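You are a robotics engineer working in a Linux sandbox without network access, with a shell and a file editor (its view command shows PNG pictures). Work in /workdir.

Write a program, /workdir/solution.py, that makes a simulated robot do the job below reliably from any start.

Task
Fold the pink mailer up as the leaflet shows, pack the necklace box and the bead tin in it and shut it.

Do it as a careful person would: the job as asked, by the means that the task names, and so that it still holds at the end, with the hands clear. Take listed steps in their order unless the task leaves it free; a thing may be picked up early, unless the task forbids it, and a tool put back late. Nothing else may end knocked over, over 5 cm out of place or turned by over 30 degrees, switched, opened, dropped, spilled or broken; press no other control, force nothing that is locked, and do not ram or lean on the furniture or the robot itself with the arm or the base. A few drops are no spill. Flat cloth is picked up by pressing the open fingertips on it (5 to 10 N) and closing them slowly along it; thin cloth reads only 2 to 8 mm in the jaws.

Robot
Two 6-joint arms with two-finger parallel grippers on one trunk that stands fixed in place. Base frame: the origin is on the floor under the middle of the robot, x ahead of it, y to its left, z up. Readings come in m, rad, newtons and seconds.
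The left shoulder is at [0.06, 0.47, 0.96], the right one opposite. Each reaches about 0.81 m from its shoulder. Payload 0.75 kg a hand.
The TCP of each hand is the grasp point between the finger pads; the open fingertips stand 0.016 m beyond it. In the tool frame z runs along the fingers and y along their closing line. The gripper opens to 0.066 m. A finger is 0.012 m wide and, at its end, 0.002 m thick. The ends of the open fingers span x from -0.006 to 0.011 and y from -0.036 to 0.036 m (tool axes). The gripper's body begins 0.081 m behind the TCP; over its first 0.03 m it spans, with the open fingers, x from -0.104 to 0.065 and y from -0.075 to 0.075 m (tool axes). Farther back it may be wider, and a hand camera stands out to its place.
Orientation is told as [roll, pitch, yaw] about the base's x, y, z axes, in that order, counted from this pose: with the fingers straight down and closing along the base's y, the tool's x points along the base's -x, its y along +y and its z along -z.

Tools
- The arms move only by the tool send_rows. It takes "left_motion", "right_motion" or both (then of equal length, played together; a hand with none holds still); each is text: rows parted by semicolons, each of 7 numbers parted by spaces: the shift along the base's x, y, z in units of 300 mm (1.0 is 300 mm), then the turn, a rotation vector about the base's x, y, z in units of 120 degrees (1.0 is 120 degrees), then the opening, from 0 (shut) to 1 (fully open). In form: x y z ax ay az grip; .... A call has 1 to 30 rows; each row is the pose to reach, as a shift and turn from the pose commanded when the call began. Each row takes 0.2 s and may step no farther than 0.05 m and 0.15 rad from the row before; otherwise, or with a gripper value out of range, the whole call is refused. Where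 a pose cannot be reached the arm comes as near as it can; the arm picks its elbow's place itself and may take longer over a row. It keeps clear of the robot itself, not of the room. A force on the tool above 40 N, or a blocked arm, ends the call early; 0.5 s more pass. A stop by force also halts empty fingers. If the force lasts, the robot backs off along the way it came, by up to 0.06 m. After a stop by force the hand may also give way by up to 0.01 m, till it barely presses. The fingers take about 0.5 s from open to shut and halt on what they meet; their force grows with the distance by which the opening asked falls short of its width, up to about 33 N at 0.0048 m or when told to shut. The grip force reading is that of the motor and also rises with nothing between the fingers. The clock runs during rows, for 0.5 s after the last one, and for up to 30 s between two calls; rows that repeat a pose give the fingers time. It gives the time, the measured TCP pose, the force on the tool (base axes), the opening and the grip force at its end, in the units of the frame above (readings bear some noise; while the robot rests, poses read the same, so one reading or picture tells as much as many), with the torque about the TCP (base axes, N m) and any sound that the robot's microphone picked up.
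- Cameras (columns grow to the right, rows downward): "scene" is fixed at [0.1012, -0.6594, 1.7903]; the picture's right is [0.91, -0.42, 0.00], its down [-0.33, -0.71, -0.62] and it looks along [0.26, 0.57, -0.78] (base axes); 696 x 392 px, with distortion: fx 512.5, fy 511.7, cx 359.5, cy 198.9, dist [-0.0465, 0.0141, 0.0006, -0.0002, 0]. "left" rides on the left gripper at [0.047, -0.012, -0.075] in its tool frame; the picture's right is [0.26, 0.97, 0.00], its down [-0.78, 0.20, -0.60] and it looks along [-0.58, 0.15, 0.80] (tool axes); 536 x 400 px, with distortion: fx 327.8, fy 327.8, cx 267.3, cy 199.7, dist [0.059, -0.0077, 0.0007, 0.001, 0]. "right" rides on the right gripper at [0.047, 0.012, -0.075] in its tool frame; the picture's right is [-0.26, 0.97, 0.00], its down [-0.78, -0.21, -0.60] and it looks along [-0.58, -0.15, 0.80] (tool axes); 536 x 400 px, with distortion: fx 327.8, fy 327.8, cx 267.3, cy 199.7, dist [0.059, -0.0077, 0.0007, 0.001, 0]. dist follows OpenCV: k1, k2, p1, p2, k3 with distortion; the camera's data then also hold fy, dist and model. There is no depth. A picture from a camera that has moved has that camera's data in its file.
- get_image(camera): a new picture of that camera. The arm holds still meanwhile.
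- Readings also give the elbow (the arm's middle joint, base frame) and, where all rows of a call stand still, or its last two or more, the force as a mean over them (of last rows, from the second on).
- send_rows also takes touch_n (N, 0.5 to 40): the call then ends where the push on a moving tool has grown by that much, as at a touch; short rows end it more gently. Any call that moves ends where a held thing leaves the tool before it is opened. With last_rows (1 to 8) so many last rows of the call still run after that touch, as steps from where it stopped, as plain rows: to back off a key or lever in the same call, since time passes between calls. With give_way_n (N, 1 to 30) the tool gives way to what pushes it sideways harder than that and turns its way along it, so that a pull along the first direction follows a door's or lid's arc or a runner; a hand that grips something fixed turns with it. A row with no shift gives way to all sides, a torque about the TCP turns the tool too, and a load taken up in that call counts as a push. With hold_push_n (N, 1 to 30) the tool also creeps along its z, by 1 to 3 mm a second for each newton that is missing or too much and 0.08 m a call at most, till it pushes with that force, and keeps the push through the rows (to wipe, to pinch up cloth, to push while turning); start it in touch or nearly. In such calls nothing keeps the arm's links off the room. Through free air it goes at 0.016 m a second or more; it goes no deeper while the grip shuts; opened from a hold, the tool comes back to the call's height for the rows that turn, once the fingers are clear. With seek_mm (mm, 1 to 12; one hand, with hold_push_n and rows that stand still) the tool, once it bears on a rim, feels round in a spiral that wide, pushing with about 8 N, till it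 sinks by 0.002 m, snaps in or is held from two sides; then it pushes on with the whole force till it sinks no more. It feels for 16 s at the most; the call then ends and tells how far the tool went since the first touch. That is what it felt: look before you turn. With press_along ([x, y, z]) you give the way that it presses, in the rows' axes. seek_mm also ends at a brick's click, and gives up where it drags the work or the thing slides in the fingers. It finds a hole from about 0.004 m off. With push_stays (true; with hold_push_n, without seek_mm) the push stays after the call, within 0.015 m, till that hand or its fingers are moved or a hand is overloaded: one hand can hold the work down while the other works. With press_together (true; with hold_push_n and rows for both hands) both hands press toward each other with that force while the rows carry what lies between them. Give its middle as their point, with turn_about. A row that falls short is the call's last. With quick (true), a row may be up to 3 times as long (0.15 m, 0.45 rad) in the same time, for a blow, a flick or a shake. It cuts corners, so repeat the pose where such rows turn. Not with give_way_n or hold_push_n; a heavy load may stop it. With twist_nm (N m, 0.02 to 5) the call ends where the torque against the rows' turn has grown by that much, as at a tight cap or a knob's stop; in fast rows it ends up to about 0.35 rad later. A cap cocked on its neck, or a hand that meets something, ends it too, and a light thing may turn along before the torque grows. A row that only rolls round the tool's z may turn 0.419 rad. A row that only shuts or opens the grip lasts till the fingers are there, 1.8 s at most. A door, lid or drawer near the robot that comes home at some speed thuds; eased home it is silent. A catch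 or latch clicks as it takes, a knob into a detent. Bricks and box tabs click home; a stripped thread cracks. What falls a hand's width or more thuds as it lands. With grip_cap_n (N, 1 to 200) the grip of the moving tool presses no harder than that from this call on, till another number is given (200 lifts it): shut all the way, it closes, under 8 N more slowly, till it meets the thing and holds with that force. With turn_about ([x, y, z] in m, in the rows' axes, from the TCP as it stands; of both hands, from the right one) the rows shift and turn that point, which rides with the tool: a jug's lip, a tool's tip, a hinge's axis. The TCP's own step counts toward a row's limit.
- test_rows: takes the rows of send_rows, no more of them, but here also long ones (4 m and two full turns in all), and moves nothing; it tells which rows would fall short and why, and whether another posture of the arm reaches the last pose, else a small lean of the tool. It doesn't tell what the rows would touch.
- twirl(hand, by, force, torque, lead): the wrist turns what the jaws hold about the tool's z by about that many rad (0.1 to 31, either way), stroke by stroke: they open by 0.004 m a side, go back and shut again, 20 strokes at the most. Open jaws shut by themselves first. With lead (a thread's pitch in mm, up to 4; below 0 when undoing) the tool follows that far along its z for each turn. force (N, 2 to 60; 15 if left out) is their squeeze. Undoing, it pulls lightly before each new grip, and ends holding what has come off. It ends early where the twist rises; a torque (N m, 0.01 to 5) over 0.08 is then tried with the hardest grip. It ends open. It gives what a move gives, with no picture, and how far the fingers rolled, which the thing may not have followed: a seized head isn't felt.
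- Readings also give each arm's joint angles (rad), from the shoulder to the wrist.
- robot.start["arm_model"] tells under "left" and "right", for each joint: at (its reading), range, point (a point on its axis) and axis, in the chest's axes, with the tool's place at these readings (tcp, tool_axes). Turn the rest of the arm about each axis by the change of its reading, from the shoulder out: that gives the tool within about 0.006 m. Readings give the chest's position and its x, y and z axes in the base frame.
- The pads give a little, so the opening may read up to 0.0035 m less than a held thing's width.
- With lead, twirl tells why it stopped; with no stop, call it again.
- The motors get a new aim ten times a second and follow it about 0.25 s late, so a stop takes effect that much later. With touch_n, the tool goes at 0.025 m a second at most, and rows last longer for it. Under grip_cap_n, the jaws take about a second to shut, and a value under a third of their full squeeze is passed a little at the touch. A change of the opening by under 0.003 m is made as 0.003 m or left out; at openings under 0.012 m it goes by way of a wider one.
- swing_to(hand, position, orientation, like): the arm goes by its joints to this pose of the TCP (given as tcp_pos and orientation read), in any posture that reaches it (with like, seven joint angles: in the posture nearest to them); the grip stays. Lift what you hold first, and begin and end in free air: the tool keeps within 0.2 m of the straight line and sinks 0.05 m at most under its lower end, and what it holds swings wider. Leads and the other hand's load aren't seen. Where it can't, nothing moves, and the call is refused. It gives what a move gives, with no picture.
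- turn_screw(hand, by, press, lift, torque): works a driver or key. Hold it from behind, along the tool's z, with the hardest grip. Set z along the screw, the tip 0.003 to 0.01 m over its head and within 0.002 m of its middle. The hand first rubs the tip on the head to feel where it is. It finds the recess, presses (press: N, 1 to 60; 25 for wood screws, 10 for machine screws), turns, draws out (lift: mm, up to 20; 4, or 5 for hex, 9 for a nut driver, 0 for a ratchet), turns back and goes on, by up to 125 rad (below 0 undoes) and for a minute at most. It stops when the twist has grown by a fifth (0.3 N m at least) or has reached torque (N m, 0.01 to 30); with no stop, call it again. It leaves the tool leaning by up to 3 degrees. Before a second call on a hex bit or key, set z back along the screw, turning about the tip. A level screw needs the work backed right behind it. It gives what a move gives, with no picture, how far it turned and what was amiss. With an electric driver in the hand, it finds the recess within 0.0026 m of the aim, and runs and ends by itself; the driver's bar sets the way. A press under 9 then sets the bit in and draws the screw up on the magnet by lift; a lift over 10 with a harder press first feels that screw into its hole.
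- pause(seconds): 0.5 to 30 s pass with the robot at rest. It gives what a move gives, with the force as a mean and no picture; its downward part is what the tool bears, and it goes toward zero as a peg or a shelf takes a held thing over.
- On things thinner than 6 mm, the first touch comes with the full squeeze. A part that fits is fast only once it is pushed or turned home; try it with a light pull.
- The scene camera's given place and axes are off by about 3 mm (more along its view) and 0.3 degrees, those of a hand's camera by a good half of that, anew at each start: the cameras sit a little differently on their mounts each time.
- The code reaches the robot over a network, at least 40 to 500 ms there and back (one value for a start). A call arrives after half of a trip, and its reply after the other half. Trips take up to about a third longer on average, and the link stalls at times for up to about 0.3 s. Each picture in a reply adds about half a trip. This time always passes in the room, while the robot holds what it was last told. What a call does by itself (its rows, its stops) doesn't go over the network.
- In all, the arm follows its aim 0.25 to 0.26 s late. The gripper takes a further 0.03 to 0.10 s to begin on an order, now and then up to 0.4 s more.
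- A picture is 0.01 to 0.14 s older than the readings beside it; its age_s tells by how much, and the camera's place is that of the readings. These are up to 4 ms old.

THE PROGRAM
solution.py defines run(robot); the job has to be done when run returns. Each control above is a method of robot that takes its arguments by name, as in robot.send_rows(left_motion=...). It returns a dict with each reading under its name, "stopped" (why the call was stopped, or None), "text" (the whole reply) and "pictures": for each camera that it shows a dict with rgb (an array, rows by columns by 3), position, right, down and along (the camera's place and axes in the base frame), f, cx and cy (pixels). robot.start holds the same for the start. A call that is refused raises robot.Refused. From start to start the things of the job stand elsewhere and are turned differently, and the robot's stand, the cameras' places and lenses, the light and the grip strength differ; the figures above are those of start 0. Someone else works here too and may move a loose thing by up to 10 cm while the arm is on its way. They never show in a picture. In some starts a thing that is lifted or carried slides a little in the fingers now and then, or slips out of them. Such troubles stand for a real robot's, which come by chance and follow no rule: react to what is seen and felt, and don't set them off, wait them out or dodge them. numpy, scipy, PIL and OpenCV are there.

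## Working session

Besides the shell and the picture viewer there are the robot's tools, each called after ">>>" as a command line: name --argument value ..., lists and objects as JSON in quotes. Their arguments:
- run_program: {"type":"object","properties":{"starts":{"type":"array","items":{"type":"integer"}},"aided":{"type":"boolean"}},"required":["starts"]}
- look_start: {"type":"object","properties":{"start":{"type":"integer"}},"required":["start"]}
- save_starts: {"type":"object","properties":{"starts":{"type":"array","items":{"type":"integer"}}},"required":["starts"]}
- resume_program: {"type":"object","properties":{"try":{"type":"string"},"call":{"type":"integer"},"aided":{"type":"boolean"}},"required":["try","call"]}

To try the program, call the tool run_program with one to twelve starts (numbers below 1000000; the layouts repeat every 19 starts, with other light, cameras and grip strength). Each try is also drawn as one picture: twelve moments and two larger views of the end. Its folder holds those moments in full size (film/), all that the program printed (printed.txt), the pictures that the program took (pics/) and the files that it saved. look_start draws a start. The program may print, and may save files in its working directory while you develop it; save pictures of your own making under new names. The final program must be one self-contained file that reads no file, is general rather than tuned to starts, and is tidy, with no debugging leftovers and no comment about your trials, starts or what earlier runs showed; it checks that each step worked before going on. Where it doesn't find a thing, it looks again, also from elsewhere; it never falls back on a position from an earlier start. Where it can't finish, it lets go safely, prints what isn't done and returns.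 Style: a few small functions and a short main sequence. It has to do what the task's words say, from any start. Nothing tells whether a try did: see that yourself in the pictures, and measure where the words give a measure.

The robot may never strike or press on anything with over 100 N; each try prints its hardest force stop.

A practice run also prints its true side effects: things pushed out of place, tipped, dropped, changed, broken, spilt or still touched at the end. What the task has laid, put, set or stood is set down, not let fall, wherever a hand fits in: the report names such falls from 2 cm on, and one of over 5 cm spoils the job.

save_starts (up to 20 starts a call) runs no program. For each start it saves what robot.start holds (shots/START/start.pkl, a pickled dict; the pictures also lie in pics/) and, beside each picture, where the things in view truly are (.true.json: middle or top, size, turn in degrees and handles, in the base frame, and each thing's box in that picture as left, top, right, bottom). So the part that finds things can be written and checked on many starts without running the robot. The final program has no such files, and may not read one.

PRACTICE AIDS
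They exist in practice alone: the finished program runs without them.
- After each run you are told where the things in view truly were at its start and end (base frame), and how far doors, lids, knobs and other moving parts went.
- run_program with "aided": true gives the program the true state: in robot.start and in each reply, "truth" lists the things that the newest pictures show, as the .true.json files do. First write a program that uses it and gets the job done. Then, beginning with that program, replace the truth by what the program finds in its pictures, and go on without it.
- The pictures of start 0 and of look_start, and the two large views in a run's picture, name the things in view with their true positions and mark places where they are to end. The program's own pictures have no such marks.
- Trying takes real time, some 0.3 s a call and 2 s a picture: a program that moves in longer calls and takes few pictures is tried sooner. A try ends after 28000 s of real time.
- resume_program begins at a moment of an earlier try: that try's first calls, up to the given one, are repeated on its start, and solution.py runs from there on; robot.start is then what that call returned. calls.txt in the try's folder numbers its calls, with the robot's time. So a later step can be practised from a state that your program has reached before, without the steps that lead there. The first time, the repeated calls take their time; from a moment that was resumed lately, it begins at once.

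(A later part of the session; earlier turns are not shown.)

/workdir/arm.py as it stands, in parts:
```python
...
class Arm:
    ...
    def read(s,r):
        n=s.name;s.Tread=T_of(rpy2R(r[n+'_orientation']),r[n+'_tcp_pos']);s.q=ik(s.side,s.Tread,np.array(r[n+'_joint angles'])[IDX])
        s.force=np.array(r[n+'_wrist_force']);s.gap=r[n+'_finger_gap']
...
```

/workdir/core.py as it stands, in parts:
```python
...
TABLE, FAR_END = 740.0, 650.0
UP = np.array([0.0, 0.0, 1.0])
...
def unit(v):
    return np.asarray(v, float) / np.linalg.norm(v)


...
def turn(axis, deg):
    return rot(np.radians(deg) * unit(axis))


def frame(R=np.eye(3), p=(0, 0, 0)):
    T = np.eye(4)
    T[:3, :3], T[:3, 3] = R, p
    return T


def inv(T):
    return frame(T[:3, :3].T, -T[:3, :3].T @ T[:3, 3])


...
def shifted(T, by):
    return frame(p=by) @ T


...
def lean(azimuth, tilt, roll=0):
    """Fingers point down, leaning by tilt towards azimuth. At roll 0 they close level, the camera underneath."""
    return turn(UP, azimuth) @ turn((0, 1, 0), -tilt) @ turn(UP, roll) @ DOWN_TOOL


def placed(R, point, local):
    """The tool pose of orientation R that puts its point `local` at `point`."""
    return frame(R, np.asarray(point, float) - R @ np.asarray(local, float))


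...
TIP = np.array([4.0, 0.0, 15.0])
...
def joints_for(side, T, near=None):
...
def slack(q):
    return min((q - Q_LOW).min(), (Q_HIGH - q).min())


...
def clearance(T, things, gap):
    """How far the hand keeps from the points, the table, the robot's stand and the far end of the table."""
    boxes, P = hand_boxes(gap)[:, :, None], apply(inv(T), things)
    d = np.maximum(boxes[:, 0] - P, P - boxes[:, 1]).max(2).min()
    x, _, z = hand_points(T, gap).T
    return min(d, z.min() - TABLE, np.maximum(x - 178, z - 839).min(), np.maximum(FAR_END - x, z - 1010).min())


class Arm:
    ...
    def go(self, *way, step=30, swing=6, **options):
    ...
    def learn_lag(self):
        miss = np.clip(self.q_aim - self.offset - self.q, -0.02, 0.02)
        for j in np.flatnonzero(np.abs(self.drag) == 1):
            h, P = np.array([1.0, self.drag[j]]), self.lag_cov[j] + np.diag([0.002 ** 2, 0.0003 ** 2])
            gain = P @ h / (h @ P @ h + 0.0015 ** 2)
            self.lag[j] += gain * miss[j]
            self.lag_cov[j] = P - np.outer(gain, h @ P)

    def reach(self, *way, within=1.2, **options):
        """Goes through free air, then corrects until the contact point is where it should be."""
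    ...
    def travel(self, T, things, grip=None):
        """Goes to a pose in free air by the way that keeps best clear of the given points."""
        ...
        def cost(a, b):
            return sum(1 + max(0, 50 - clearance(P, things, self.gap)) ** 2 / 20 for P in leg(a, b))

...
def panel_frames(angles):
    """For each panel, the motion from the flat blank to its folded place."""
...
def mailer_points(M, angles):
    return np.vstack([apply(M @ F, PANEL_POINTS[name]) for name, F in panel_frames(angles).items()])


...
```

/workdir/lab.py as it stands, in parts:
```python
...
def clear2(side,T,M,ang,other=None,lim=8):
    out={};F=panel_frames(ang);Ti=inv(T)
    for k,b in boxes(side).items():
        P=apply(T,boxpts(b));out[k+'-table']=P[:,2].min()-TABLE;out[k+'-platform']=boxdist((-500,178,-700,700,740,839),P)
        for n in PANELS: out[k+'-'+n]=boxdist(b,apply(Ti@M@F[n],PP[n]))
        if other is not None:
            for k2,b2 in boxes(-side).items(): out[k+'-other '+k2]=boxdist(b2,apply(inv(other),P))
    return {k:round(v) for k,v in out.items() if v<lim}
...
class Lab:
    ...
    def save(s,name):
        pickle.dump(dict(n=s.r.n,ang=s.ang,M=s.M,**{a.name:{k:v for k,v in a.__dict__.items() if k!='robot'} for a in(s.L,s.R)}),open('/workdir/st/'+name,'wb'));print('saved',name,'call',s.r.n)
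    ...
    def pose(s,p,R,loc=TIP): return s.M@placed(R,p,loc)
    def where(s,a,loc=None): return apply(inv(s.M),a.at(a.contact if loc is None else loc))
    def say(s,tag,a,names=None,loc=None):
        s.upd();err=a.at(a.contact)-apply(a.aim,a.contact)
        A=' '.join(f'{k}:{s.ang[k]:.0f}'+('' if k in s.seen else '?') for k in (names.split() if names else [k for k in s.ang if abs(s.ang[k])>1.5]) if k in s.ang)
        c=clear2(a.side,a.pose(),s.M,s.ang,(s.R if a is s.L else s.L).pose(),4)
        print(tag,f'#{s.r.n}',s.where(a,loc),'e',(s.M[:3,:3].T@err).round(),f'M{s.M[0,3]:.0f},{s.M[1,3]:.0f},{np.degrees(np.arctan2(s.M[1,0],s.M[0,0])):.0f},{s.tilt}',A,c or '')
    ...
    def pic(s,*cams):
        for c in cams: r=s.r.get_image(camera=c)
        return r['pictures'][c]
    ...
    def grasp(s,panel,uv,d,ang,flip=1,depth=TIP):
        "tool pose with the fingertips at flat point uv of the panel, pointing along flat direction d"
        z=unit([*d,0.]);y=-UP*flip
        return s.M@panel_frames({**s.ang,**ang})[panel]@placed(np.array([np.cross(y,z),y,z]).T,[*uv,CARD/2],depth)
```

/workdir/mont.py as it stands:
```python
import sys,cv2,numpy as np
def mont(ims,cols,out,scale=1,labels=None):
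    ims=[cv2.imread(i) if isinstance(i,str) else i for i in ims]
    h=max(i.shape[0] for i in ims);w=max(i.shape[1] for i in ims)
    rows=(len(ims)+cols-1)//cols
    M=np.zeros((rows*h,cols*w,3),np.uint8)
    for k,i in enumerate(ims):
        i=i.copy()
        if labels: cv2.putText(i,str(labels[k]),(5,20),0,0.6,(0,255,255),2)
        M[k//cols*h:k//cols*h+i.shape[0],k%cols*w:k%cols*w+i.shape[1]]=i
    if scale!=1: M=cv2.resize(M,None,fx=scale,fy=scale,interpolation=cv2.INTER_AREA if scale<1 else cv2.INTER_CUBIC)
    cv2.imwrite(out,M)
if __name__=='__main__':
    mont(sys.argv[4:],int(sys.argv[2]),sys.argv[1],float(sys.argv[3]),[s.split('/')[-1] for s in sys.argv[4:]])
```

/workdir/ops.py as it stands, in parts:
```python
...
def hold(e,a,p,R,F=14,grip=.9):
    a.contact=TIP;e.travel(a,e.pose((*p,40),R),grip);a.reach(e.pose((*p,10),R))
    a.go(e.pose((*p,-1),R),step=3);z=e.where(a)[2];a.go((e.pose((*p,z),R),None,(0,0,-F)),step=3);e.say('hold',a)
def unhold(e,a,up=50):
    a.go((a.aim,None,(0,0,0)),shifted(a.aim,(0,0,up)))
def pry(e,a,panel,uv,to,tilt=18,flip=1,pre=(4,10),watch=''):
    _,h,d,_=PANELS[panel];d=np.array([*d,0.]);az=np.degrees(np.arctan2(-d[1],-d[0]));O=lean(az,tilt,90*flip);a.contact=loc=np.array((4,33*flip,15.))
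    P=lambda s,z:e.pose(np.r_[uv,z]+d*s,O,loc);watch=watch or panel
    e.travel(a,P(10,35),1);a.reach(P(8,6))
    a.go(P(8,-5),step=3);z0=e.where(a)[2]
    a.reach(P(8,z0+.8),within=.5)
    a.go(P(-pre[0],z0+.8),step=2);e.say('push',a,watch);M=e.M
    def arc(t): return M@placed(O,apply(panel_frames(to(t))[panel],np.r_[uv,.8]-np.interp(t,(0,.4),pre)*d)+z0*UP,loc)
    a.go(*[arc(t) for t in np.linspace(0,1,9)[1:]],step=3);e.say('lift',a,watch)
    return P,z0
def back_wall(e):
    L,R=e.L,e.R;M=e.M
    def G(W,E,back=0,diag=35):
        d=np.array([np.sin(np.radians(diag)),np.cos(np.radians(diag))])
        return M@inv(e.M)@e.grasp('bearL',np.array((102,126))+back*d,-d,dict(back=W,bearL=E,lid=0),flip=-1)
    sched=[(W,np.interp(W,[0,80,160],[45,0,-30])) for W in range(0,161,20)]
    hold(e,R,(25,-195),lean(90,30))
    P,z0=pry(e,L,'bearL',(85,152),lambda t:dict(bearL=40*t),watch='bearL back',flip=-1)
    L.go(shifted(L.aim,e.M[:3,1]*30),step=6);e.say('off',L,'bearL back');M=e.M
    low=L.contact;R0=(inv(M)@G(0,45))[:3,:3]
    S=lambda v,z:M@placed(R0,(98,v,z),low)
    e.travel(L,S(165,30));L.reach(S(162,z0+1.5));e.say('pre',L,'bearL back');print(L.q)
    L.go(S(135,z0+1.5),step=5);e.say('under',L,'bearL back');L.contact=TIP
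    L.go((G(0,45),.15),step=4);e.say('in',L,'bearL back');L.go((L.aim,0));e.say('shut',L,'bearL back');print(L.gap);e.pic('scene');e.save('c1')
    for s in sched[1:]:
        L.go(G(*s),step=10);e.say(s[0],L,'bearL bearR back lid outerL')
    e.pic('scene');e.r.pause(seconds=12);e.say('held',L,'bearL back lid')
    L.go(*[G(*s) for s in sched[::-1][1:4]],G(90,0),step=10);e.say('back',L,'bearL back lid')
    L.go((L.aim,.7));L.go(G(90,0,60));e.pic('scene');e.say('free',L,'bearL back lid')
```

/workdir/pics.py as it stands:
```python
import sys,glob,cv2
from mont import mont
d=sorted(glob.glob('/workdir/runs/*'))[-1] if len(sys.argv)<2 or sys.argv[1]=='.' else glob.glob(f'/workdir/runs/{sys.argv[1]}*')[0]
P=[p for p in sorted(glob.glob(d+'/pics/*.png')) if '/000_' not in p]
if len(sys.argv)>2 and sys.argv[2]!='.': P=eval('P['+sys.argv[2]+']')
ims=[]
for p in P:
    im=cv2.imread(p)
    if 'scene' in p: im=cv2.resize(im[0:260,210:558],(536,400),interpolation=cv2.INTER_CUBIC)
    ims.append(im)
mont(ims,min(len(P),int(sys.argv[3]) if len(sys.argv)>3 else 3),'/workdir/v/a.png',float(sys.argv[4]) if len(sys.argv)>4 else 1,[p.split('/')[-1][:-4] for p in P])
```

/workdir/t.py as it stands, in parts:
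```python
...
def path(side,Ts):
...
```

```bash
cd /workdir; python - <<'E'
s=open('ops.py').read()
s=s.replace("O=lean(az,tilt,90*flip);a.contact","flip=max((1,-1),key=lambda f:slack(joints_for(a.side,e.pose((*uv,0),lean(az,tilt,90*f)))));O=lean(az,tilt,90*flip);a.contact")
s=s.replace("low=L.contact;","low=L.contact=np.array((4,-33,15.));")
s=s.replace("L.go(G(*s),step=10);e.say(s[0],L,'bearL bearR back lid outerL')","L.go(G(*s),step=10);e.say(s[0],L,'bearL back lid');L.learn_lag()")
open('ops.py','w').write(s)
E
python - <<'E'
import sys;sys.path.insert(0,'/workdir')
from lab import *
z=np.array([-.57,-.82,0]);y=UP
print(panel_frames({'bearL':45})['bearL'][:3,:3]@np.array([np.cross(y,z),y,z]).T*10)
E
```

```text
[[ 8.2  0.  -5.7]
 [-4.  -7.1 -5.8]
 [-4.   7.1 -5.8]]
```

>>> resume_program --try "015_start10" --call 17 --aided true

```text
start 10: the program ran to its end; ended at 122 s after 49 calls; force stops 0; side effects: order box right inner is still touched; picture: runs/025_start10/film.png
truly, at the start (base frame, m): pink mailer middle [0.315, 0.112, 0.741], turned -89.0 degrees; necklace box middle [0.33, -0.316, 0.758], turned 129.0 degrees; pink mailer inside top [0.319, 0.112, 0.743], turned -89.0 degrees; bead tin middle [0.415, -0.257, 0.757], turned -55.0 degrees; pink mailer front wall middle [0.222, 0.11, 0.741], turned to 0.0 degrees (shut 90.0, open 0.0); pink mailer right outer wall middle [0.317, -0.018, 0.741], turned to 0.0 degrees (shut 90.0, open 0.0); pink mailer right front ear middle [0.226, -0.012, 0.741], turned to -0.0 degrees (shut 90.0, open 0.0); pink mailer right wall top middle [0.318, -0.052, 0.741], turned to 0.0 degrees (shut 90.0, open 0.0); pink mailer right inner wall middle [0.319, -0.087, 0.741], turned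 to 0.0 degrees (shut 90.0, open 0.0); pink mailer back wall middle [0.408, 0.114, 0.741], turned to -0.0 degrees (shut 90.0, open 0.0); pink mailer right back ear middle [0.409, -0.008, 0.741], turned to 0.0 degrees (shut 90.0, open 0.0); blue bead board middle [0.362, -0.294, 0.744], turned 125.0 degrees; pink mailer left front ear middle [0.22, 0.233, 0.741], turned to -0.0 degrees (shut 90.0, open 0.0); pink mailer left outer wall middle [0.312, 0.242, 0.741], turned to 0.0 degrees (shut 90.0, open 0.0); pink mailer left back ear middle [0.404, 0.237, 0.741], turned to 0.0 degrees (shut 90.0, open 0.0); pink mailer left wall top middle [0.311, 0.277, 0.741], turned to 0.0 degrees (shut 90.0, open 0.0)
truly, at the end (base frame, m): pink mailer middle [0.314, 0.119, 0.742], turned -90.0 degrees; necklace box middle [0.33, -0.316, 0.758], turned 129.0 degrees; pink mailer inside top [0.318, 0.119, 0.743], turned -90.0 degrees; bead tin middle [0.415, -0.257, 0.757], turned -55.0 degrees; pink mailer right inner wall middle [0.313, -0.08, 0.742], turned to 0.0 degrees (shut 90.0, open 0.0); pink mailer right wall top middle [0.314, -0.045, 0.742], turned to -0.0 degrees (shut 90.0, open 0.0); pink mailer left lid wing middle [0.386, 0.23, 0.865], turned to 0.0 degrees (shut 90.0, open 0.0); pink mailer left back ear middle [0.379, 0.242, 0.772], turned to -0.0 degrees (shut 90.0, open 0.0); pink mailer right outer wall middle [0.314, -0.011, 0.742], turned to -0.0 degrees (shut 90.0, open 0.0); pink mailer right back ear middle [0.382, -0.003, 0.771], turned to -9.9 degrees (shut 90.0, open 0.0); pink mailer left wall top middle [0.315, 0.284, 0.742], turned to 0.0 degrees (shut 90.0, open 0.0); pink mailer left inner wall middle [0.315, 0.319, 0.742], turned to 0.0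 degrees (shut 90.0, open 0.0); pink mailer left outer wall middle [0.315, 0.249, 0.742], turned to 0.1 degrees (shut 90.0, open 0.0); pink mailer right front ear middle [0.222, -0.003, 0.742], turned to 1.3 degrees (shut 90.0, open 0.0); pink mailer right lid wing middle [0.384, 0.009, 0.865], turned to 0.5 degrees (shut 90.0, open 0.0); pink mailer lid middle [0.385, 0.119, 0.864], turned to -0.0 degrees (shut 90.0, open 0.0)
truly, parts that move: pink mailer front wall turns from 90 (shut) to 0 (open) degrees: 0 at the start, 0 to 0 on the way, 0 at the end; pink mailer right outer wall turns from 90 (shut) to 0 (open) degrees: 0 at the start, -5.9 to 1.8 on the way, -0 at the end; pink mailer right front ear turns from 90 (shut) to 0 (open) degrees: -0 at the start, -0 to 1.6 on the way, 1.3 at the end; pink mailer right wall top turns from 90 (shut) to 0 (open) degrees: 0 at the start, -0.1 to 2.3 on the way, -0 at the end; pink mailer right inner wall turns from 90 (shut) to 0 (open) degrees: 0 at the start, 0 to 3.5 on the way, 0 at the end; pink mailer back wall turns from 90 (shut) to 0 (open) degrees: -0 at the start, -0.1 to 145.7 on the way, 85.7 at the end; pink mailer right back ear turns from 90 (shut) to 0 (open) degrees: 0 at the start, -22.5 to 0.8 on the way, -9.9 at the end; pink mailer left front ear turns from 90 (shut) to 0 (open) degrees: -0 at the start, -0 to 0.3 on the way, 0.3 at the end
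hold #23 [  26.  -194.8    5.6] e [-1. -1. -0.] M313,111,1,0  
push #37 [ 85.4 154.7  -1.8] e [ 0.  6. -0.] M313,110,1,0 bearL:0 back:0 
lift #38 [ 84.9 147.6  27.1] e [ 4. 14. -2.] M315,109,0,0 bearL:30 back:0 
off #39 [ 84.1 161.8  27.6] e [ 1. -1. -1.] M315,109,1,0 bearL:10 back:0 
pre #48 [ 98.4 163.4   0.1] e [0. 1. 1.] M315,109,1,0 bearL:10 back:0 
[0.2 0.9 1.5 0.7 1.5 2.7]
under #49 [103.1 143.2   0.2] e [5. 8. 1.] M315,109,1,0 bearL:13 back:0 
in #50 [ 99.7 113.1  22.1] e [-2. -4. -1.] M315,109,1,3 bearL:34 back:-0 
shut #51 [ 99.9 110.8  22.5] e [-2. -5. -1.] M315,110,1,3 bearL:42 back:-0 
2.3
saved c1 call 52
20 #53 [ 96.4 113.6  29.2] e [-4. -5. -2.] M310,109,2,3 bearL:32 back:13 lid:0 
40 #54 [ 90.2 116.2  36.8] e [-2. -6.  0.] M310,109,2,3 bearL:18 back:35 lid:0 
60 #55 [ 80.8 118.3  39.3] e [-2. -4. -0.] M309,112,1,2 bearL:8 back:56 lid:0 
80 #56 [ 70.9 118.2  40.9] e [-3. -1. -0.] M310,116,1,2 bearL:-2 back:78 lid:0? 
100 #57 [ 60.9 116.7  42.1] e [-0.  1.  0.] M312,119,1,2 bearL:-8 back:98 lid:0? 
120 #58 [ 48.9 117.2  39.7] e [ 1.  1. -1.] M313,119,0,2 bearL:-14 back:119 lid:0? 
140 #59 [ 40.6 115.7  36.7] e [-0.  2.  0.] M312,119,1,2 bearL:-20 back:138 lid:0? 
160 #60 [ 38.4 116.7  26.2] e [ 1.  5. -4.] M308,118,2,0 bearL:-25 back:145 lid:0? {'cam-wingL': 3}
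held #62 [ 39.4 116.6  26.2] e [ 1.  5. -4.] M307,118,2,0 bearL:-25 back:146 lid:0? 
back #63 [ 62.9 119.6  40.4] e [ 3.  3. -1.] M314,119,0,0 bearL:1 back:91 lid:0? 
free #66 [ 64.1 168.3  79.5] e [5. 2. 3.] M314,119,0,0 bearL:-0 back:91? lid:-0 
saved d0 call 66
```

```bash
cd /workdir; python pics.py . 1: 3
```

```text
(no output)
```

View /workdir/v/a.png

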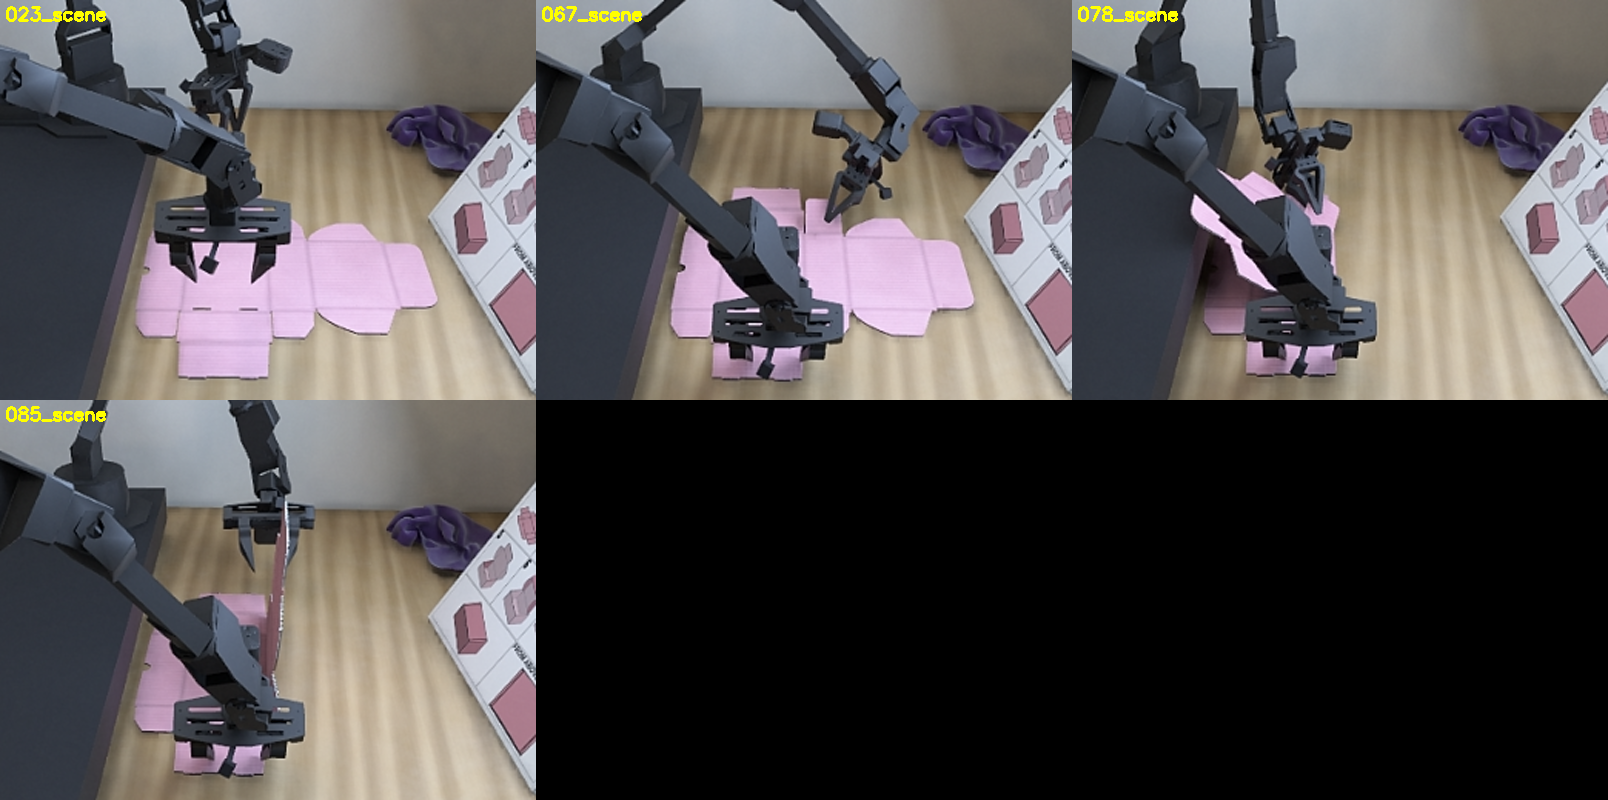

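```bash
cd /workdir
cat > t2.py <<'E'
from t import *
def walk(side,Ts):
    Q=np.array([joints_for(side,T) for T in Ts]);j=np.abs(np.diff(Q,axis=0)).max()
    return min(min(slack(q) for q in Q),1.2-j)
Ws=np.linspace(0,150,11);Es=np.interp(Ws,[0,80,160],[45,0,-30])
for diag,flip in((35,1),(30,-1),(22,-1)):
  print(diag,flip)
  for x in(380,420,460,500):
    o=''
    for y in(100,200,280):
      for a in(-15,0,15,30):
        M=frame(turn(UP,a),(x,y,TABLE));Ts=[G(M,'fearL','front',W,E,diag,flip,(-102,126)) for W,E in zip(Ws,Es)]
        c=min(clearance(T,mailer_points(M,dict(back=86))[-1:]+1000,0) for T in Ts)
        s=walk(1,Ts);o+=f'{max(s,-.99):5.2f}'+('*' if c<5 else ' ')
      o+='| '
    print(x,o)
  print([{k:v for k,v in clear2(1,G(M,'fearL','front',W,E,diag,flip,(-102,126)),M,{'front':W,'fearL':E,'back':86},None,12).items()} for W,E in zip(Ws[::2],Es[::2])])
E
python t2.py
```

```text
35 1
380  0.33 -0.99*-0.99*-0.99*|  0.28  0.07*-0.99*-0.99*|  0.37  0.10*-0.06*-0.99*| 
420  0.34 -0.15 -0.99*-0.99*|  0.36  0.19 -0.99*-0.99*|  0.35  0.21  0.03*-0.99*| 
460  0.23 -0.01 -0.99 -0.99*|  0.26  0.31 -0.99 -0.99*|  0.25  0.33  0.14 -0.99*| 
500  0.10* 0.11 -0.99 -0.99 |  0.14* 0.34 -0.18 -0.99 |  0.12* 0.32  0.22 -0.99 | 
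[{'motor-platform': 2}, {}, {}, {}, {}, {}]
30 -1
380 -0.99*-0.99*-0.99*-0.99*| -0.99*-0.99*-0.99*-0.99*| -0.99*-0.99*-0.99*-0.99*| 
420 -0.99 -0.99*-0.99*-0.99*| -0.99 -0.99*-0.99*-0.99*| -0.99 -0.99*-0.99*-0.99*| 
460 -0.99 -0.99 -0.99*-0.99*| -0.99 -0.99 -0.99*-0.99*| -0.99 -0.99 -0.99*-0.99*| 
500 -0.99*-0.99 -0.99 -0.99*| -0.99*-0.99 -0.99 -0.99*| -0.99*-0.99 -0.99 -0.99*| 
[{'d405-platform': -10, 'motor-platform': 7}, {}, {}, {}, {}, {'d405-wingL': 6}]
22 -1
380 -0.99*-0.99*-0.99*-0.99*| -0.99*-0.99*-0.99*-0.99*| -0.99*-0.99*-0.99*-0.99*| 
420 -0.99 -0.99*-0.99*-0.99*| -0.99 -0.99*-0.99*-0.99*| -0.99 -0.99*-0.99*-0.99*| 
460 -0.99 -0.99 -0.99*-0.99*| -0.99 -0.99 -0.99*-0.99*| -0.99 -0.99 -0.99*-0.99*| 
500 -0.99*-0.99 -0.99 -0.99*| -0.99*-0.99 -0.99 -0.99*| -0.99*-0.99 -0.99 -0.99*| 
[{'d405-platform': -7}, {}, {}, {}, {}, {}]
```

```bash
cd /workdir; python - <<'E'
s=open('ops.py').read()
s=s[:s.index("def back_wall")]+'''def drag(e,a,x,y,yaw):
    a.go(frame(turn(UP,yaw),(x,y,TABLE))@inv(e.M)@a.aim,step=8,swing=2);e.pic('scene');e.say('drag',a)
def end_wall(e,su):
    L,R=e.L,e.R;wall,ear=('back','bearL') if su>0 else ('front','fearL');w=ear+' '+wall
    def G(W,E,back=0,diag=35):
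        d=np.array([su*np.sin(np.radians(diag)),np.cos(np.radians(diag))])
        return M@inv(e.M)@e.grasp(ear,np.array((102*su,126))+back*d,-d,{wall:W,ear:E},flip=-su)
    sched=[(W,np.interp(W,[0,80,160],[45,0,-30])) for W in (0,25,50,75,100,125,150)]
    hold(e,R,(25*su,-195),lean(90,30))
    P,z0=pry(e,L,ear,(80*su,152),lambda t:{ear:40*t},watch=w)
    L.go(shifted(L.aim,e.M[:3,1]*30),step=6);e.say('off',L,w);M=e.M
    low=L.contact=np.array((4,33*su*-1,15.));R0=(inv(M)@G(0,45))[:3,:3]
    S=lambda v,z:M@placed(R0,(98*su,v,z),low)
    e.travel(L,S(165,30));L.reach(S(162,z0+4));e.say('pre',L,w)
    L.go(S(138,z0+4),step=5);e.say('under',L,w);L.contact=TIP
    L.go((G(0,45),.15),step=4);L.go((L.aim,0));e.say('shut',L,w);print(L.gap)
    for s in sched[1:]:
        L.go(G(*s),step=10);e.say(s[0],L,w);L.learn_lag()
    e.pic('scene');e.r.pause(seconds=15);e.say('held',L)
    L.go(*[G(*s) for s in sched[::-1][1:3]],G(90,0),step=10)
    L.go((L.aim,.7));L.go(G(90,0,60));e.pic('scene');e.say('free',L)
def ear(e,a,su,sv,peak=135,tilt=40):
    a.contact=TIP;name=('bear' if su>0 else 'fear')+('L' if sv>0 else 'R');w=name+(' back' if su>0 else ' front')
    def P(t,r=42,z=25,off=5):
        c,s=np.cos(np.radians(t)),np.sin(np.radians(t));az=-90*sv+su*sv*np.interp(t,[60,150],[0,45])
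        return e.pose((su*(61.5-r*s+off*c),sv*(95+r*c+off*s),z),lean(az,tilt))
    e.travel(a,P(-35,65,50),0);a.reach(P(-30))
    a.go(*[P(t) for t in np.linspace(-15,peak,11)],step=8);e.say('peak',a,w)
    e.r.pause(seconds=4);a.go(*[P(t) for t in np.linspace(peak,60,5)],P(55,60,70),step=10);e.pic('scene');e.say('rest',a,w)
'''
open('ops.py','w').write(s)
E
cat > solution.py <<'E'
import sys;sys.path.insert(0,'/workdir')
from ops import *
def run(robot):
    e=Lab(robot,'d0');L,R=e.L,e.R
    L.go(shifted(L.aim,(0,60,60)));drag(e,R,410,130,-10);unhold(e,R)
    end_wall(e,-1);e.save('d1')
    ear(e,L,-1,1);ear(e,L,1,1);e.save('d2')
E
```

```text
(no output)
```

>>> resume_program --try "025_start10" --call 66 --aided true

```text
start 10: the program ran to its end; ended at 305 s after 76 calls; force stops 0; side effects: order box left back ear is still touched; order box right inner is still touched; picture: runs/026_start10/film.png
truly, at the start (base frame, m): pink mailer middle [0.315, 0.112, 0.741], turned -89.0 degrees; necklace box middle [0.33, -0.316, 0.758], turned 129.0 degrees; pink mailer inside top [0.319, 0.112, 0.743], turned -89.0 degrees; bead tin middle [0.415, -0.257, 0.757], turned -55.0 degrees; pink mailer front wall middle [0.222, 0.11, 0.741], turned to 0.0 degrees (shut 90.0, open 0.0); pink mailer right outer wall middle [0.317, -0.018, 0.741], turned to 0.0 degrees (shut 90.0, open 0.0); pink mailer right front ear middle [0.226, -0.012, 0.741], turned to -0.0 degrees (shut 90.0, open 0.0); pink mailer right wall top middle [0.318, -0.052, 0.741], turned to 0.0 degrees (shut 90.0, open 0.0); pink mailer right inner wall middle [0.319, -0.087, 0.741], turned to 0.0 degrees (shut 90.0, open 0.0); pink mailer back wall middle [0.408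, 0.114, 0.741], turned to -0.0 degrees (shut 90.0, open 0.0); pink mailer right back ear middle [0.409, -0.008, 0.741], turned to 0.0 degrees (shut 90.0, open 0.0); blue bead board middle [0.362, -0.294, 0.744], turned 125.0 degrees; pink mailer left front ear middle [0.22, 0.233, 0.741], turned to -0.0 degrees (shut 90.0, open 0.0); pink mailer left outer wall middle [0.312, 0.242, 0.741], turned to 0.0 degrees (shut 90.0, open 0.0); pink mailer left back ear middle [0.404, 0.237, 0.741], turned to 0.0 degrees (shut 90.0, open 0.0); pink mailer left wall top middle [0.311, 0.277, 0.741], turned to 0.0 degrees (shut 90.0, open 0.0)
truly, at the end (base frame, m): pink mailer middle [0.337, 0.119, 0.742], turned -81.0 degrees; necklace box middle [0.33, -0.316, 0.758], turned 129.0 degrees; pink mailer inside top [0.341, 0.119, 0.743], turned -81.0 degrees; bead tin middle [0.415, -0.257, 0.757], turned -55.0 degrees; pink mailer left back ear middle [0.378, 0.199, 0.775], turned to 141.4 degrees (shut 90.0, open 0.0); pink mailer right inner wall middle [0.368, -0.078, 0.741], turned to 0.1 degrees (shut 90.0, open 0.0); pink mailer right wall top middle [0.363, -0.044, 0.741], turned to -0.1 degrees (shut 90.0, open 0.0); pink mailer right outer wall middle [0.357, -0.01, 0.742], turned to 0.0 degrees (shut 90.0, open 0.0); pink mailer left outer wall middle [0.317, 0.247, 0.742], turned to -0.0 degrees (shut 90.0, open 0.0); pink mailer back wall middle [0.406, 0.13, 0.772], turned to 74.8 degrees (shut 90.0, open 0.0); pink mailer right front ear middle [0.266, -0.016, 0.742], turned to 1.1 degrees (shut 90.0, open 0.0); pink mailer left wall top middle [0.312, 0.282, 0.742], turned to 0.7 degrees (shut 90.0, open 0.0); pink mailer left lid wing middle [0.413, 0.242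, 0.861], turned to 0.0 degrees (shut 90.0, open 0.0); pink mailer lid middle [0.43, 0.133, 0.86], turned to 0.1 degrees (shut 90.0, open 0.0); pink mailer right back ear middle [0.429, 0.01, 0.769], turned to -9.9 degrees (shut 90.0, open 0.0); pink mailer left inner wall middle [0.307, 0.316, 0.742], turned to 0.5 degrees (shut 90.0, open 0.0)
truly, parts that move: pink mailer front wall turns from 90 (shut) to 0 (open) degrees: 0 at the start, 0 to 0 on the way, 0 at the end; pink mailer right outer wall turns from 90 (shut) to 0 (open) degrees: 0 at the start, -5.9 to 1.8 on the way, 0 at the end; pink mailer right front ear turns from 90 (shut) to 0 (open) degrees: -0 at the start, -0 to 1.6 on the way, 1.1 at the end; pink mailer right wall top turns from 90 (shut) to 0 (open) degrees: 0 at the start, -0.1 to 2.3 on the way, -0.1 at the end; pink mailer right inner wall turns from 90 (shut) to 0 (open) degrees: 0 at the start, 0 to 3.5 on the way, 0.1 at the end; pink mailer back wall turns from 90 (shut) to 0 (open) degrees: -0 at the start, -0.1 to 145.7 on the way, 74.8 at the end; pink mailer right back ear turns from 90 (shut) to 0 (open) degrees: 0 at the start, -22.5 to 0.8 on the way, -9.9 at the end; pink mailer left front ear turns from 90 (shut) to 0 (open) degrees: -0 at the start, -0 to 0.4 on the way, -0 at the end
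t hand out of reach, approached as far as the arm can: row 1 (row 1: the arm would meet the robot's body; short by 0.006 m and 0.105 rad)"]
75 #106 [-96.6 130.3 100.1] e [0. 0. 0.] M343,120,7,0 fearL:-0 front:0 {'rail-platform': -4}
!! 107 ["left hand out of reach, approached as far as the arm can: row 3 (row 3: the arm would meet the robot's body; short by 0.004 m and 0.052 rad)"]
100 #107 [-90.6 128.4  92.7] e [0. 0. 0.] M343,120,7,0 fearL:-0 front:0 {'rail-platform': -3}
!! 108 ['left hand out of reach, approached as far as the arm can: row 4 (row 4: joint 4 at its end (1 is at the shoulder); short by 0.005 m and 0.10']
125 #108 [-83.7 121.3  88.9] e [0. 0. 0.] M343,120,7,0 fearL:-0 front:0 {'rail-platform': 0}
!! 109 ['left hand out of reach, approached as far as the arm can: row 1 (row 1: joint 4 at its end (1 is at the shoulder); short by 0.005 m and 0.05']
150 #109 [-81.3 119.8  88.1] e [0. 0. 0.] M343,120,7,0 fearL:-0 front:0 {'rail-platform': 1}
held #111 [-81.3 119.8  88.1] e [0. 0. 0.] M343,120,7,0 back:81? bearR:-10 {'rail-platform': 1}
!! 112 ['left hand out of reach, approached as far as the arm can: row 1 (row 1: joint 4 at its end (1 is at the shoulder); short by 0.005 m and 0.05']
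!! 114 ['left hand out of reach, approached as far as the arm can: row 1 (row 1: joint 4 at its end (1 is at the shoulder); short by 0.007 m and 0.08']
free #115 [-81.6 117.3  86.3] e [0. 0. 0.] M343,120,7,0 back:81? bearR:-10 {'rail-platform': 1}
saved d1 call 115
travel left -10 0.1 [ 0.5  0.1  2.8  1.9  0.6 -2.8]
!! 125 ["left hand out of reach, approached as far as the arm can: row 2 (row 2: the arm would meet the robot's body; short by 0.014 m and 0.0 rad)"]
!! 126 ["left hand out of reach, approached as far as the arm can: row 1 (row 1: the arm would meet the robot's body; short by 0.007 m and 0.017 rad)"]
peak #126 [-100.6  133.8   35.7] e [0. 0. 0.] M343,120,7,0 fearL:-0 front:0 {'rail-platform': 2}
!! 128 ["left hand out of reach, approached as far as the arm can: row 1 (row 1: the arm would meet the robot's body; short by 0.006 m and 0.035 rad)"]
rest #129 [-101.1  132.6   34.8] e [0. 0. 0.] M343,120,7,0 fearL:-0 front:0 {'rail-platform': 1}
peak #139 [37.1 69.4 24.1] e [ 0.  2. -1.] M337,119,9,0 bearL:140 back:75 
!! 141 ['left hand out of reach, approached as far as the arm can: row 1 (row 1: joint 6 at its end (1 is at the shoulder); short by 0.014 m and 0.05']
rest #142 [37.6 68.3 23.9] e [0. 0. 0.] M337,119,9,0 bearL:141 back:75 
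saved d2 call 142
```

```bash
cd /workdir; cut -c1-170 runs/026_start10/printed.txt | head -14; python pics.py . 1:4 3
```

```text
drag #70 [  29.6 -197.3    5.7] e [-18.   8.  -0.] M342,128,4,0 back:81 bearR:-10 
hold #79 [ -35.  -189.     5.3] e [ 1. -1. -0.] M347,123,6,0 back:81? bearR:-10 
push #93 [-80.4 160.4  -0.9] e [-1. 10. -1.] M347,121,6,0 fearL:0 front:0 
lift #94 [-74.3 132.1  30.2] e [-1. -1.  0.] M343,120,7,0 fearL:-0 front:0 
off #95 [-72.1 162.5  30.9] e [ 2. -1.  1.] M343,120,7,0 fearL:-0 front:0 
travel left -41 0.07 [ 1.3  0.4  2.9 -2.6  1.1 -2. ]
!! 99 ["left hand out of reach, approached as far as the arm can: row 18 (row 18: the arm would meet the robot's body; short by 0.005 m and 0.0 rad)"]
!! 100 ["left hand out of reach, approached as far as the arm can: row 1 (row 1: the arm would meet the robot's body; short by 0.03 m and 0.017 rad)"]
pre #100 [-96.5 164.7  86.9] e [0. 0. 0.] M343,120,7,0 fearL:-0 front:0? 
!! 101 ["left hand out of reach, approached as far as the arm can: row 1 (row 1: the arm would meet the robot's body; short by 0.008 m and 0.017 rad)"]
under #101 [-96.1 165.   85.7] e [0. 0. 0.] M343,120,7,0 fearL:-0 front:0? 
!! 102 ["left hand out of reach, approached as far as the arm can: row 1 (row 1: the arm would meet the robot's body; short by 0.009 m and 0.017 rad)"]
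shut #103 [-97.9 134.7 110.8] e [-2. -6.  2.] M343,120,7,0 fearL:-0 front:0 
0.0
```

View /workdir/v/a.png

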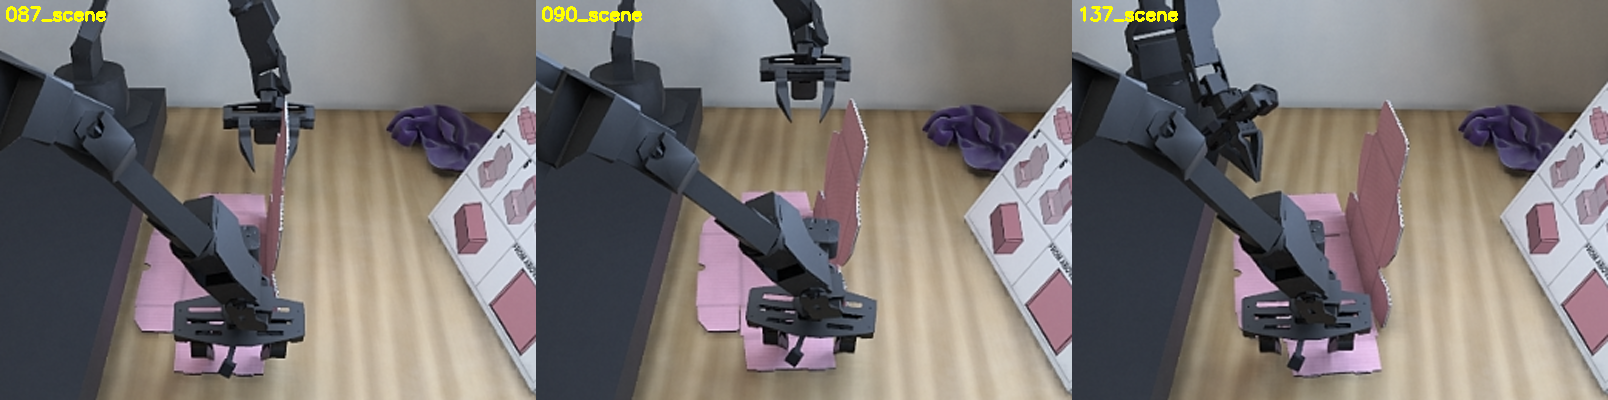

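```bash
cd /workdir; python - <<'E'
s=open('ops.py').read()
a=s.index("    a.go(P(8,-5),step=3)");b=s.index("    def arc(t)")
s=s[:a]+'''    a.go(P(6,-4),step=3);z0=e.where(a)[2]
    a.go(P(-pre[0],z0-2),step=3);e.say('push',a,watch);M=e.M
    a.go(P(-pre[0],z0+4),step=.4);e.say('ramp',a,watch)
'''+s[b:]
s=s.replace("pre=(4,10)","pre=(7,8)").replace("np.linspace(0,1,9)[1:]],step=3","np.linspace(.15,1,8)],step=3").replace("a.reach(P(8,6))","a.reach(P(6,7))")
a=s.index("def drag");b=s.index("def end_wall")
s=s[:a]+'''def drag(e,a,x,y,yaw,F=6):
    hold(e,a,(-5,0),lean(0,15,180),F,1);A=a.aim;M=e.M
    B=shifted(A,(x-M[0,3],y-M[1,3],0));C=frame(turn(UP,yaw),(x,y,TABLE))@inv(M)@A
    d=unit(B[:3,3]-A[:3,3])*F*.5
    a.go((A,None,(d[0],d[1],-F)),B,step=8);e.say('slid',a);a.go((B,None,(0,0,-F)),C,step=8,swing=2);e.pic('scene');e.say('spun',a);unhold(e,a,70)
'''+s[b:]
s=s.replace("lean(az,tilt))\n    e.travel(a,P(-35,65,50),0)","lean(az,tilt,roll))\n    sc={}\n    for roll in(0,180): sc[roll]=min(min(slack(joints_for(a.side,P(t)))*100,clearance(P(t)@frame(p=(0,0,-1)),e.M[:3,3][None]-999,0)) for t in range(-30,peak,15))\n    roll=max(sc,key=sc.get);print(sc)\n    e.travel(a,P(-35,65,50),0)")
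open('ops.py','w').write(s)
E
cat > solution.py <<'E'
import sys;sys.path.insert(0,'/workdir')
from ops import *
def run(robot):
    e=Lab(robot,'d0');L,R=e.L,e.R
    L.go(shifted(L.aim,(0,60,60)));unhold(e,R);e.travel(R,placed(lean(60,20),(300,-250,900),TIP));drag(e,L,420,130,-10)
    e.travel(L,placed(lean(-60,20),(330,400,900),TIP))
    end_wall(e,-1);e.save('d1')
    ear(e,L,-1,1);ear(e,L,1,1);e.save('d2')
E
python - <<'E'
import sys;sys.path.insert(0,'/workdir')
from lab import *
M=frame(turn(UP,1),(314,119,740))
for r in(0,180):
  for t in(15,-15):
    T=M@placed(lean(0,t,r),(-5,0,3),TIP);print(r,t,joints_for(1,T),clear2(1,T,M,dict(back=86),None,30))
E
```

```text
0 15 [ 1.1  0.6  1.9 -0.4  0.6  1.4] {'d405-lid': -1, 'd405-tuck': 14}
0 -15 [0.8 0.7 1.6 0.2 1.  0.7] {'rail-back': 23, 'rail-lid': 6, 'rail-wingL': 13, 'rail-wingR': 13, 'd405-back': 28, 'd405-lid': -10, 'motor-lid': -4, 'motor-tuck': -9}
180 15 [ 1.1  0.6  1.9 -0.4  0.6 -1.7] {'d405-platform': -5}
180 -15 [ 0.9  0.7  1.6  0.2  1.  -2.4] {'rail-lid': 26, 'rail-wingL': 28, 'rail-wingR': 29, 'cam-back': 6, 'cam-lid': -11, 'motor-lid': 4, 'motor-tuck': -3}
```

```bash
cd /workdir; sed -i 's/hold(e,a,(-5,0),lean(0,15,180),F,1)/hold(e,a,(-25,0),lean(-90,20),F,.9)/' ops.py
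```

```text
(no output)
```

>>> resume_program --try "025_start10" --call 66 --aided true

```text
start 10: the program ran to its end; ended at 330 s after 87 calls; force stops 0; side effects: order box right inner is still touched; picture: runs/027_start10/film.png
truly, at the start (base frame, m): pink mailer middle [0.315, 0.112, 0.741], turned -89.0 degrees; necklace box middle [0.33, -0.316, 0.758], turned 129.0 degrees; pink mailer inside top [0.319, 0.112, 0.743], turned -89.0 degrees; bead tin middle [0.415, -0.257, 0.757], turned -55.0 degrees; pink mailer front wall middle [0.222, 0.11, 0.741], turned to 0.0 degrees (shut 90.0, open 0.0); pink mailer right outer wall middle [0.317, -0.018, 0.741], turned to 0.0 degrees (shut 90.0, open 0.0); pink mailer right front ear middle [0.226, -0.012, 0.741], turned to -0.0 degrees (shut 90.0, open 0.0); pink mailer right wall top middle [0.318, -0.052, 0.741], turned to 0.0 degrees (shut 90.0, open 0.0); pink mailer right inner wall middle [0.319, -0.087, 0.741], turned to 0.0 degrees (shut 90.0, open 0.0); pink mailer back wall middle [0.408, 0.114, 0.741], turned to -0.0 degrees (shut 90.0, open 0.0); pink mailer right back ear middle [0.409, -0.008, 0.741], turned to 0.0 degrees (shut 90.0, open 0.0); blue bead board middle [0.362, -0.294, 0.744], turned 125.0 degrees; pink mailer left front ear middle [0.22, 0.233, 0.741], turned to -0.0 degrees (shut 90.0, open 0.0); pink mailer left outer wall middle [0.312, 0.242, 0.741], turned to 0.0 degrees (shut 90.0, open 0.0); pink mailer left back ear middle [0.404, 0.237, 0.741], turned to 0.0 degrees (shut 90.0, open 0.0); pink mailer left wall top middle [0.311, 0.277, 0.741], turned to 0.0 degrees (shut 90.0, open 0.0)
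truly, at the end (base frame, m): pink mailer middle [0.359, 0.112, 0.743], turned -80.0 degrees; necklace box middle [0.33, -0.316, 0.758], turned 129.0 degrees; pink mailer inside top [0.363, 0.113, 0.744], turned -80.0 degrees; bead tin middle [0.415, -0.257, 0.757], turned -55.0 degrees; pink mailer right inner wall middle [0.393, -0.084, 0.741], turned to 0.1 degrees (shut 90.0, open 0.0); pink mailer right wall top middle [0.387, -0.05, 0.741], turned to -0.1 degrees (shut 90.0, open 0.0); pink mailer left lid wing middle [0.41, 0.232, 0.868], turned to 0.2 degrees (shut 90.0, open 0.0); pink mailer left back ear middle [0.39, 0.239, 0.775], turned to 25.8 degrees (shut 90.0, open 0.0); pink mailer right outer wall middle [0.381, -0.016, 0.741], turned to 0.7 degrees (shut 90.0, open 0.0); pink mailer left outer wall middle [0.337, 0.241, 0.743], turned to -2.8 degrees (shut 90.0, open 0.0); pink mailer left wall top middle [0.331, 0.275, 0.742], turned to 1.1 degrees (shut 90.0, open 0.0); pink mailer right back ear middle [0.447, 0.003, 0.771], turned to -9.9 degrees (shut 90.0, open 0.0); pink mailer left front ear middle [0.306, 0.205, 0.776], turned to 77.3 degrees (shut 90.0, open 0.0); pink mailer left inner wall middle [0.325, 0.309, 0.742], turned to 1.1 degrees (shut 90.0, open 0.0); pink mailer lid middle [0.429, 0.123, 0.865], turned to -0.3 degrees (shut 90.0, open 0.0); pink mailer back wall middle [0.422, 0.123, 0.774], turned to 85.8 degrees (shut 90.0, open 0.0)
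truly, parts that move: pink mailer front wall turns from 90 (shut) to 0 (open) degrees: 0 at the start, -1 to 144 on the way, 78 at the end; pink mailer right outer wall turns from 90 (shut) to 0 (open) degrees: 0 at the start, -7.2 to 6.1 on the way, 0.7 at the end; pink mailer right front ear turns from 90 (shut) to 0 (open) degrees: -0 at the start, -8.4 to 2.2 on the way, -5.3 at the end; pink mailer right wall top turns from 90 (shut) to 0 (open) degrees: 0 at the start, -0.1 to 1.9 on the way, -0.1 at the end; pink mailer right inner wall turns from 90 (shut) to 0 (open) degrees: 0 at the start, 0 to 3.4 on the way, 0.1 at the end; pink mailer back wall turns from 90 (shut) to 0 (open) degrees: -0 at the start, -0 to 104.6 on the way, 85.8 at the end; pink mailer right back ear turns from 90 (shut) to 0 (open) degrees: 0 at the start, -9.9 to 0 on the way, -9.9 at the end; pink mailer left front ear turns from 90 (shut) to 0 (open) degrees: -0 at the start, -24.7 to 133.9 on the way, 77.3 at the end
travel left -9 0.37 [ 0.9  0.4  2.   0.5  0.5 -1.1]
hold #85 [-23.2  -1.3   2.5] e [ 2. -0.  0.] M314,120,0,0 back:85 bearR:-10 
slid #86 [-1.3  9.7  1.8] e [ 4.  3. -0.] M400,122,-2,0 back:81 bearR:-10 
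spun #88 [-3.8 10.3  1.6] e [ 0.  2. -1.] M399,125,-2,0 back:80 bearR:-10 {'rail-lid': 0}
hold #98 [ -24.6 -195.6    5.7] e [ 2. -1.  0.] M401,125,-2,0 back:80 bearR:-10 
push #104 [-79.2 158.   -1.5] e [-0. 12.  2.] M400,124,-2,0 fearL:0 front:0 
ramp #105 [-77.  153.7   1. ] e [ 3.  7. -1.] M400,122,-2,0 fearL:2 front:0 
lift #106 [-79.3 133.8  32.2] e [-0. -1.  1.] M399,122,-2,0 fearL:6 front:0 
off #107 [-77.2 164.   33.4] e [ 2. -1.  3.] M399,122,-2,0 fearL:6 front:0 
pre #114 [-97.6 161.1   2.4] e [ 0. -1. -0.] M399,122,-2,0 fearL:6 front:0 
under #115 [-98.8 138.7   3.4] e [-1.  1.  1.] M399,122,-2,0 fearL:17 front:0 
shut #117 [-102.9  112.5   25.8] e [-1. -4.  3.] M399,122,-2,4 fearL:39 front:-1 {'motor-platform': 3}
2.3
25 #118 [-96.5 114.3  35.9] e [ 1. -4.  3.] M403,123,-3,4 fearL:27 front:18 
50 #119 [-86.1 117.3  41. ] e [ 1. -5.  3.] M403,123,-3,2 fearL:14 front:45 
75 #120 [-71.5 118.6  42.4] e [-1. -3.  1.] M399,126,-2,1 fearL:2 front:72 
100 #121 [-56.8 119.3  42.4] e [-0. -2.  0.] M397,127,-2,1 fearL:-7 front:99 
125 #122 [-41.4 117.9  39.7] e [ 1. -1. -0.] M396,128,-2,1 fearL:-16 front:124 
150 #123 [-34.  116.9  33.8] e [1. 2. 0.] M399,129,-3,1 fearL:-24 front:141 
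held #125 [-33.  117.   33.8] e [1. 2. 0.] M398,129,-3,0 front:144 outerR:-2 fearR:-6? back:80 bearR:-10 fearL:-25 
free #129 [-57.3 175.2  73.8] e [-0.  7. -3.] M395,129,-2,0 front:86 fearR:-6? back:80? bearR:-10 fearL:-2 
saved d1 call 129
{0: np.float64(19.85769912250771), 180: np.float64(19.85769912250771)}
travel left 7 0.36 [ 0.2  0.3  2.5  1.3  0.7 -2.5]
peak #139 [-27.7  71.   26.1] e [2. 2. 1.] M396,129,-2,0 fearL:133 front:78 {'rail-lid': 2, 'rail-wingL': 1}
rest #142 [-16.1 136.9  68. ] e [-1.  3. -2.] M396,129,-2,0 fearL:77 front:78 
{0: np.float64(19.85769912250771), 180: np.float64(19.85769912250771)}
peak #150 [ 64.2 107.9  28.5] e [21. 32.  3.] M385,120,1,6 bearL:46 back:105 {'rail-wingL': -11, 'd405-wingL': -5, 'motor-wingL': 0}
rest #153 [ 63.9 134.8  69.9] e [ 1.  2. -0.] M359,112,10,1 bearL:26 back:86 
saved d2 call 153
```

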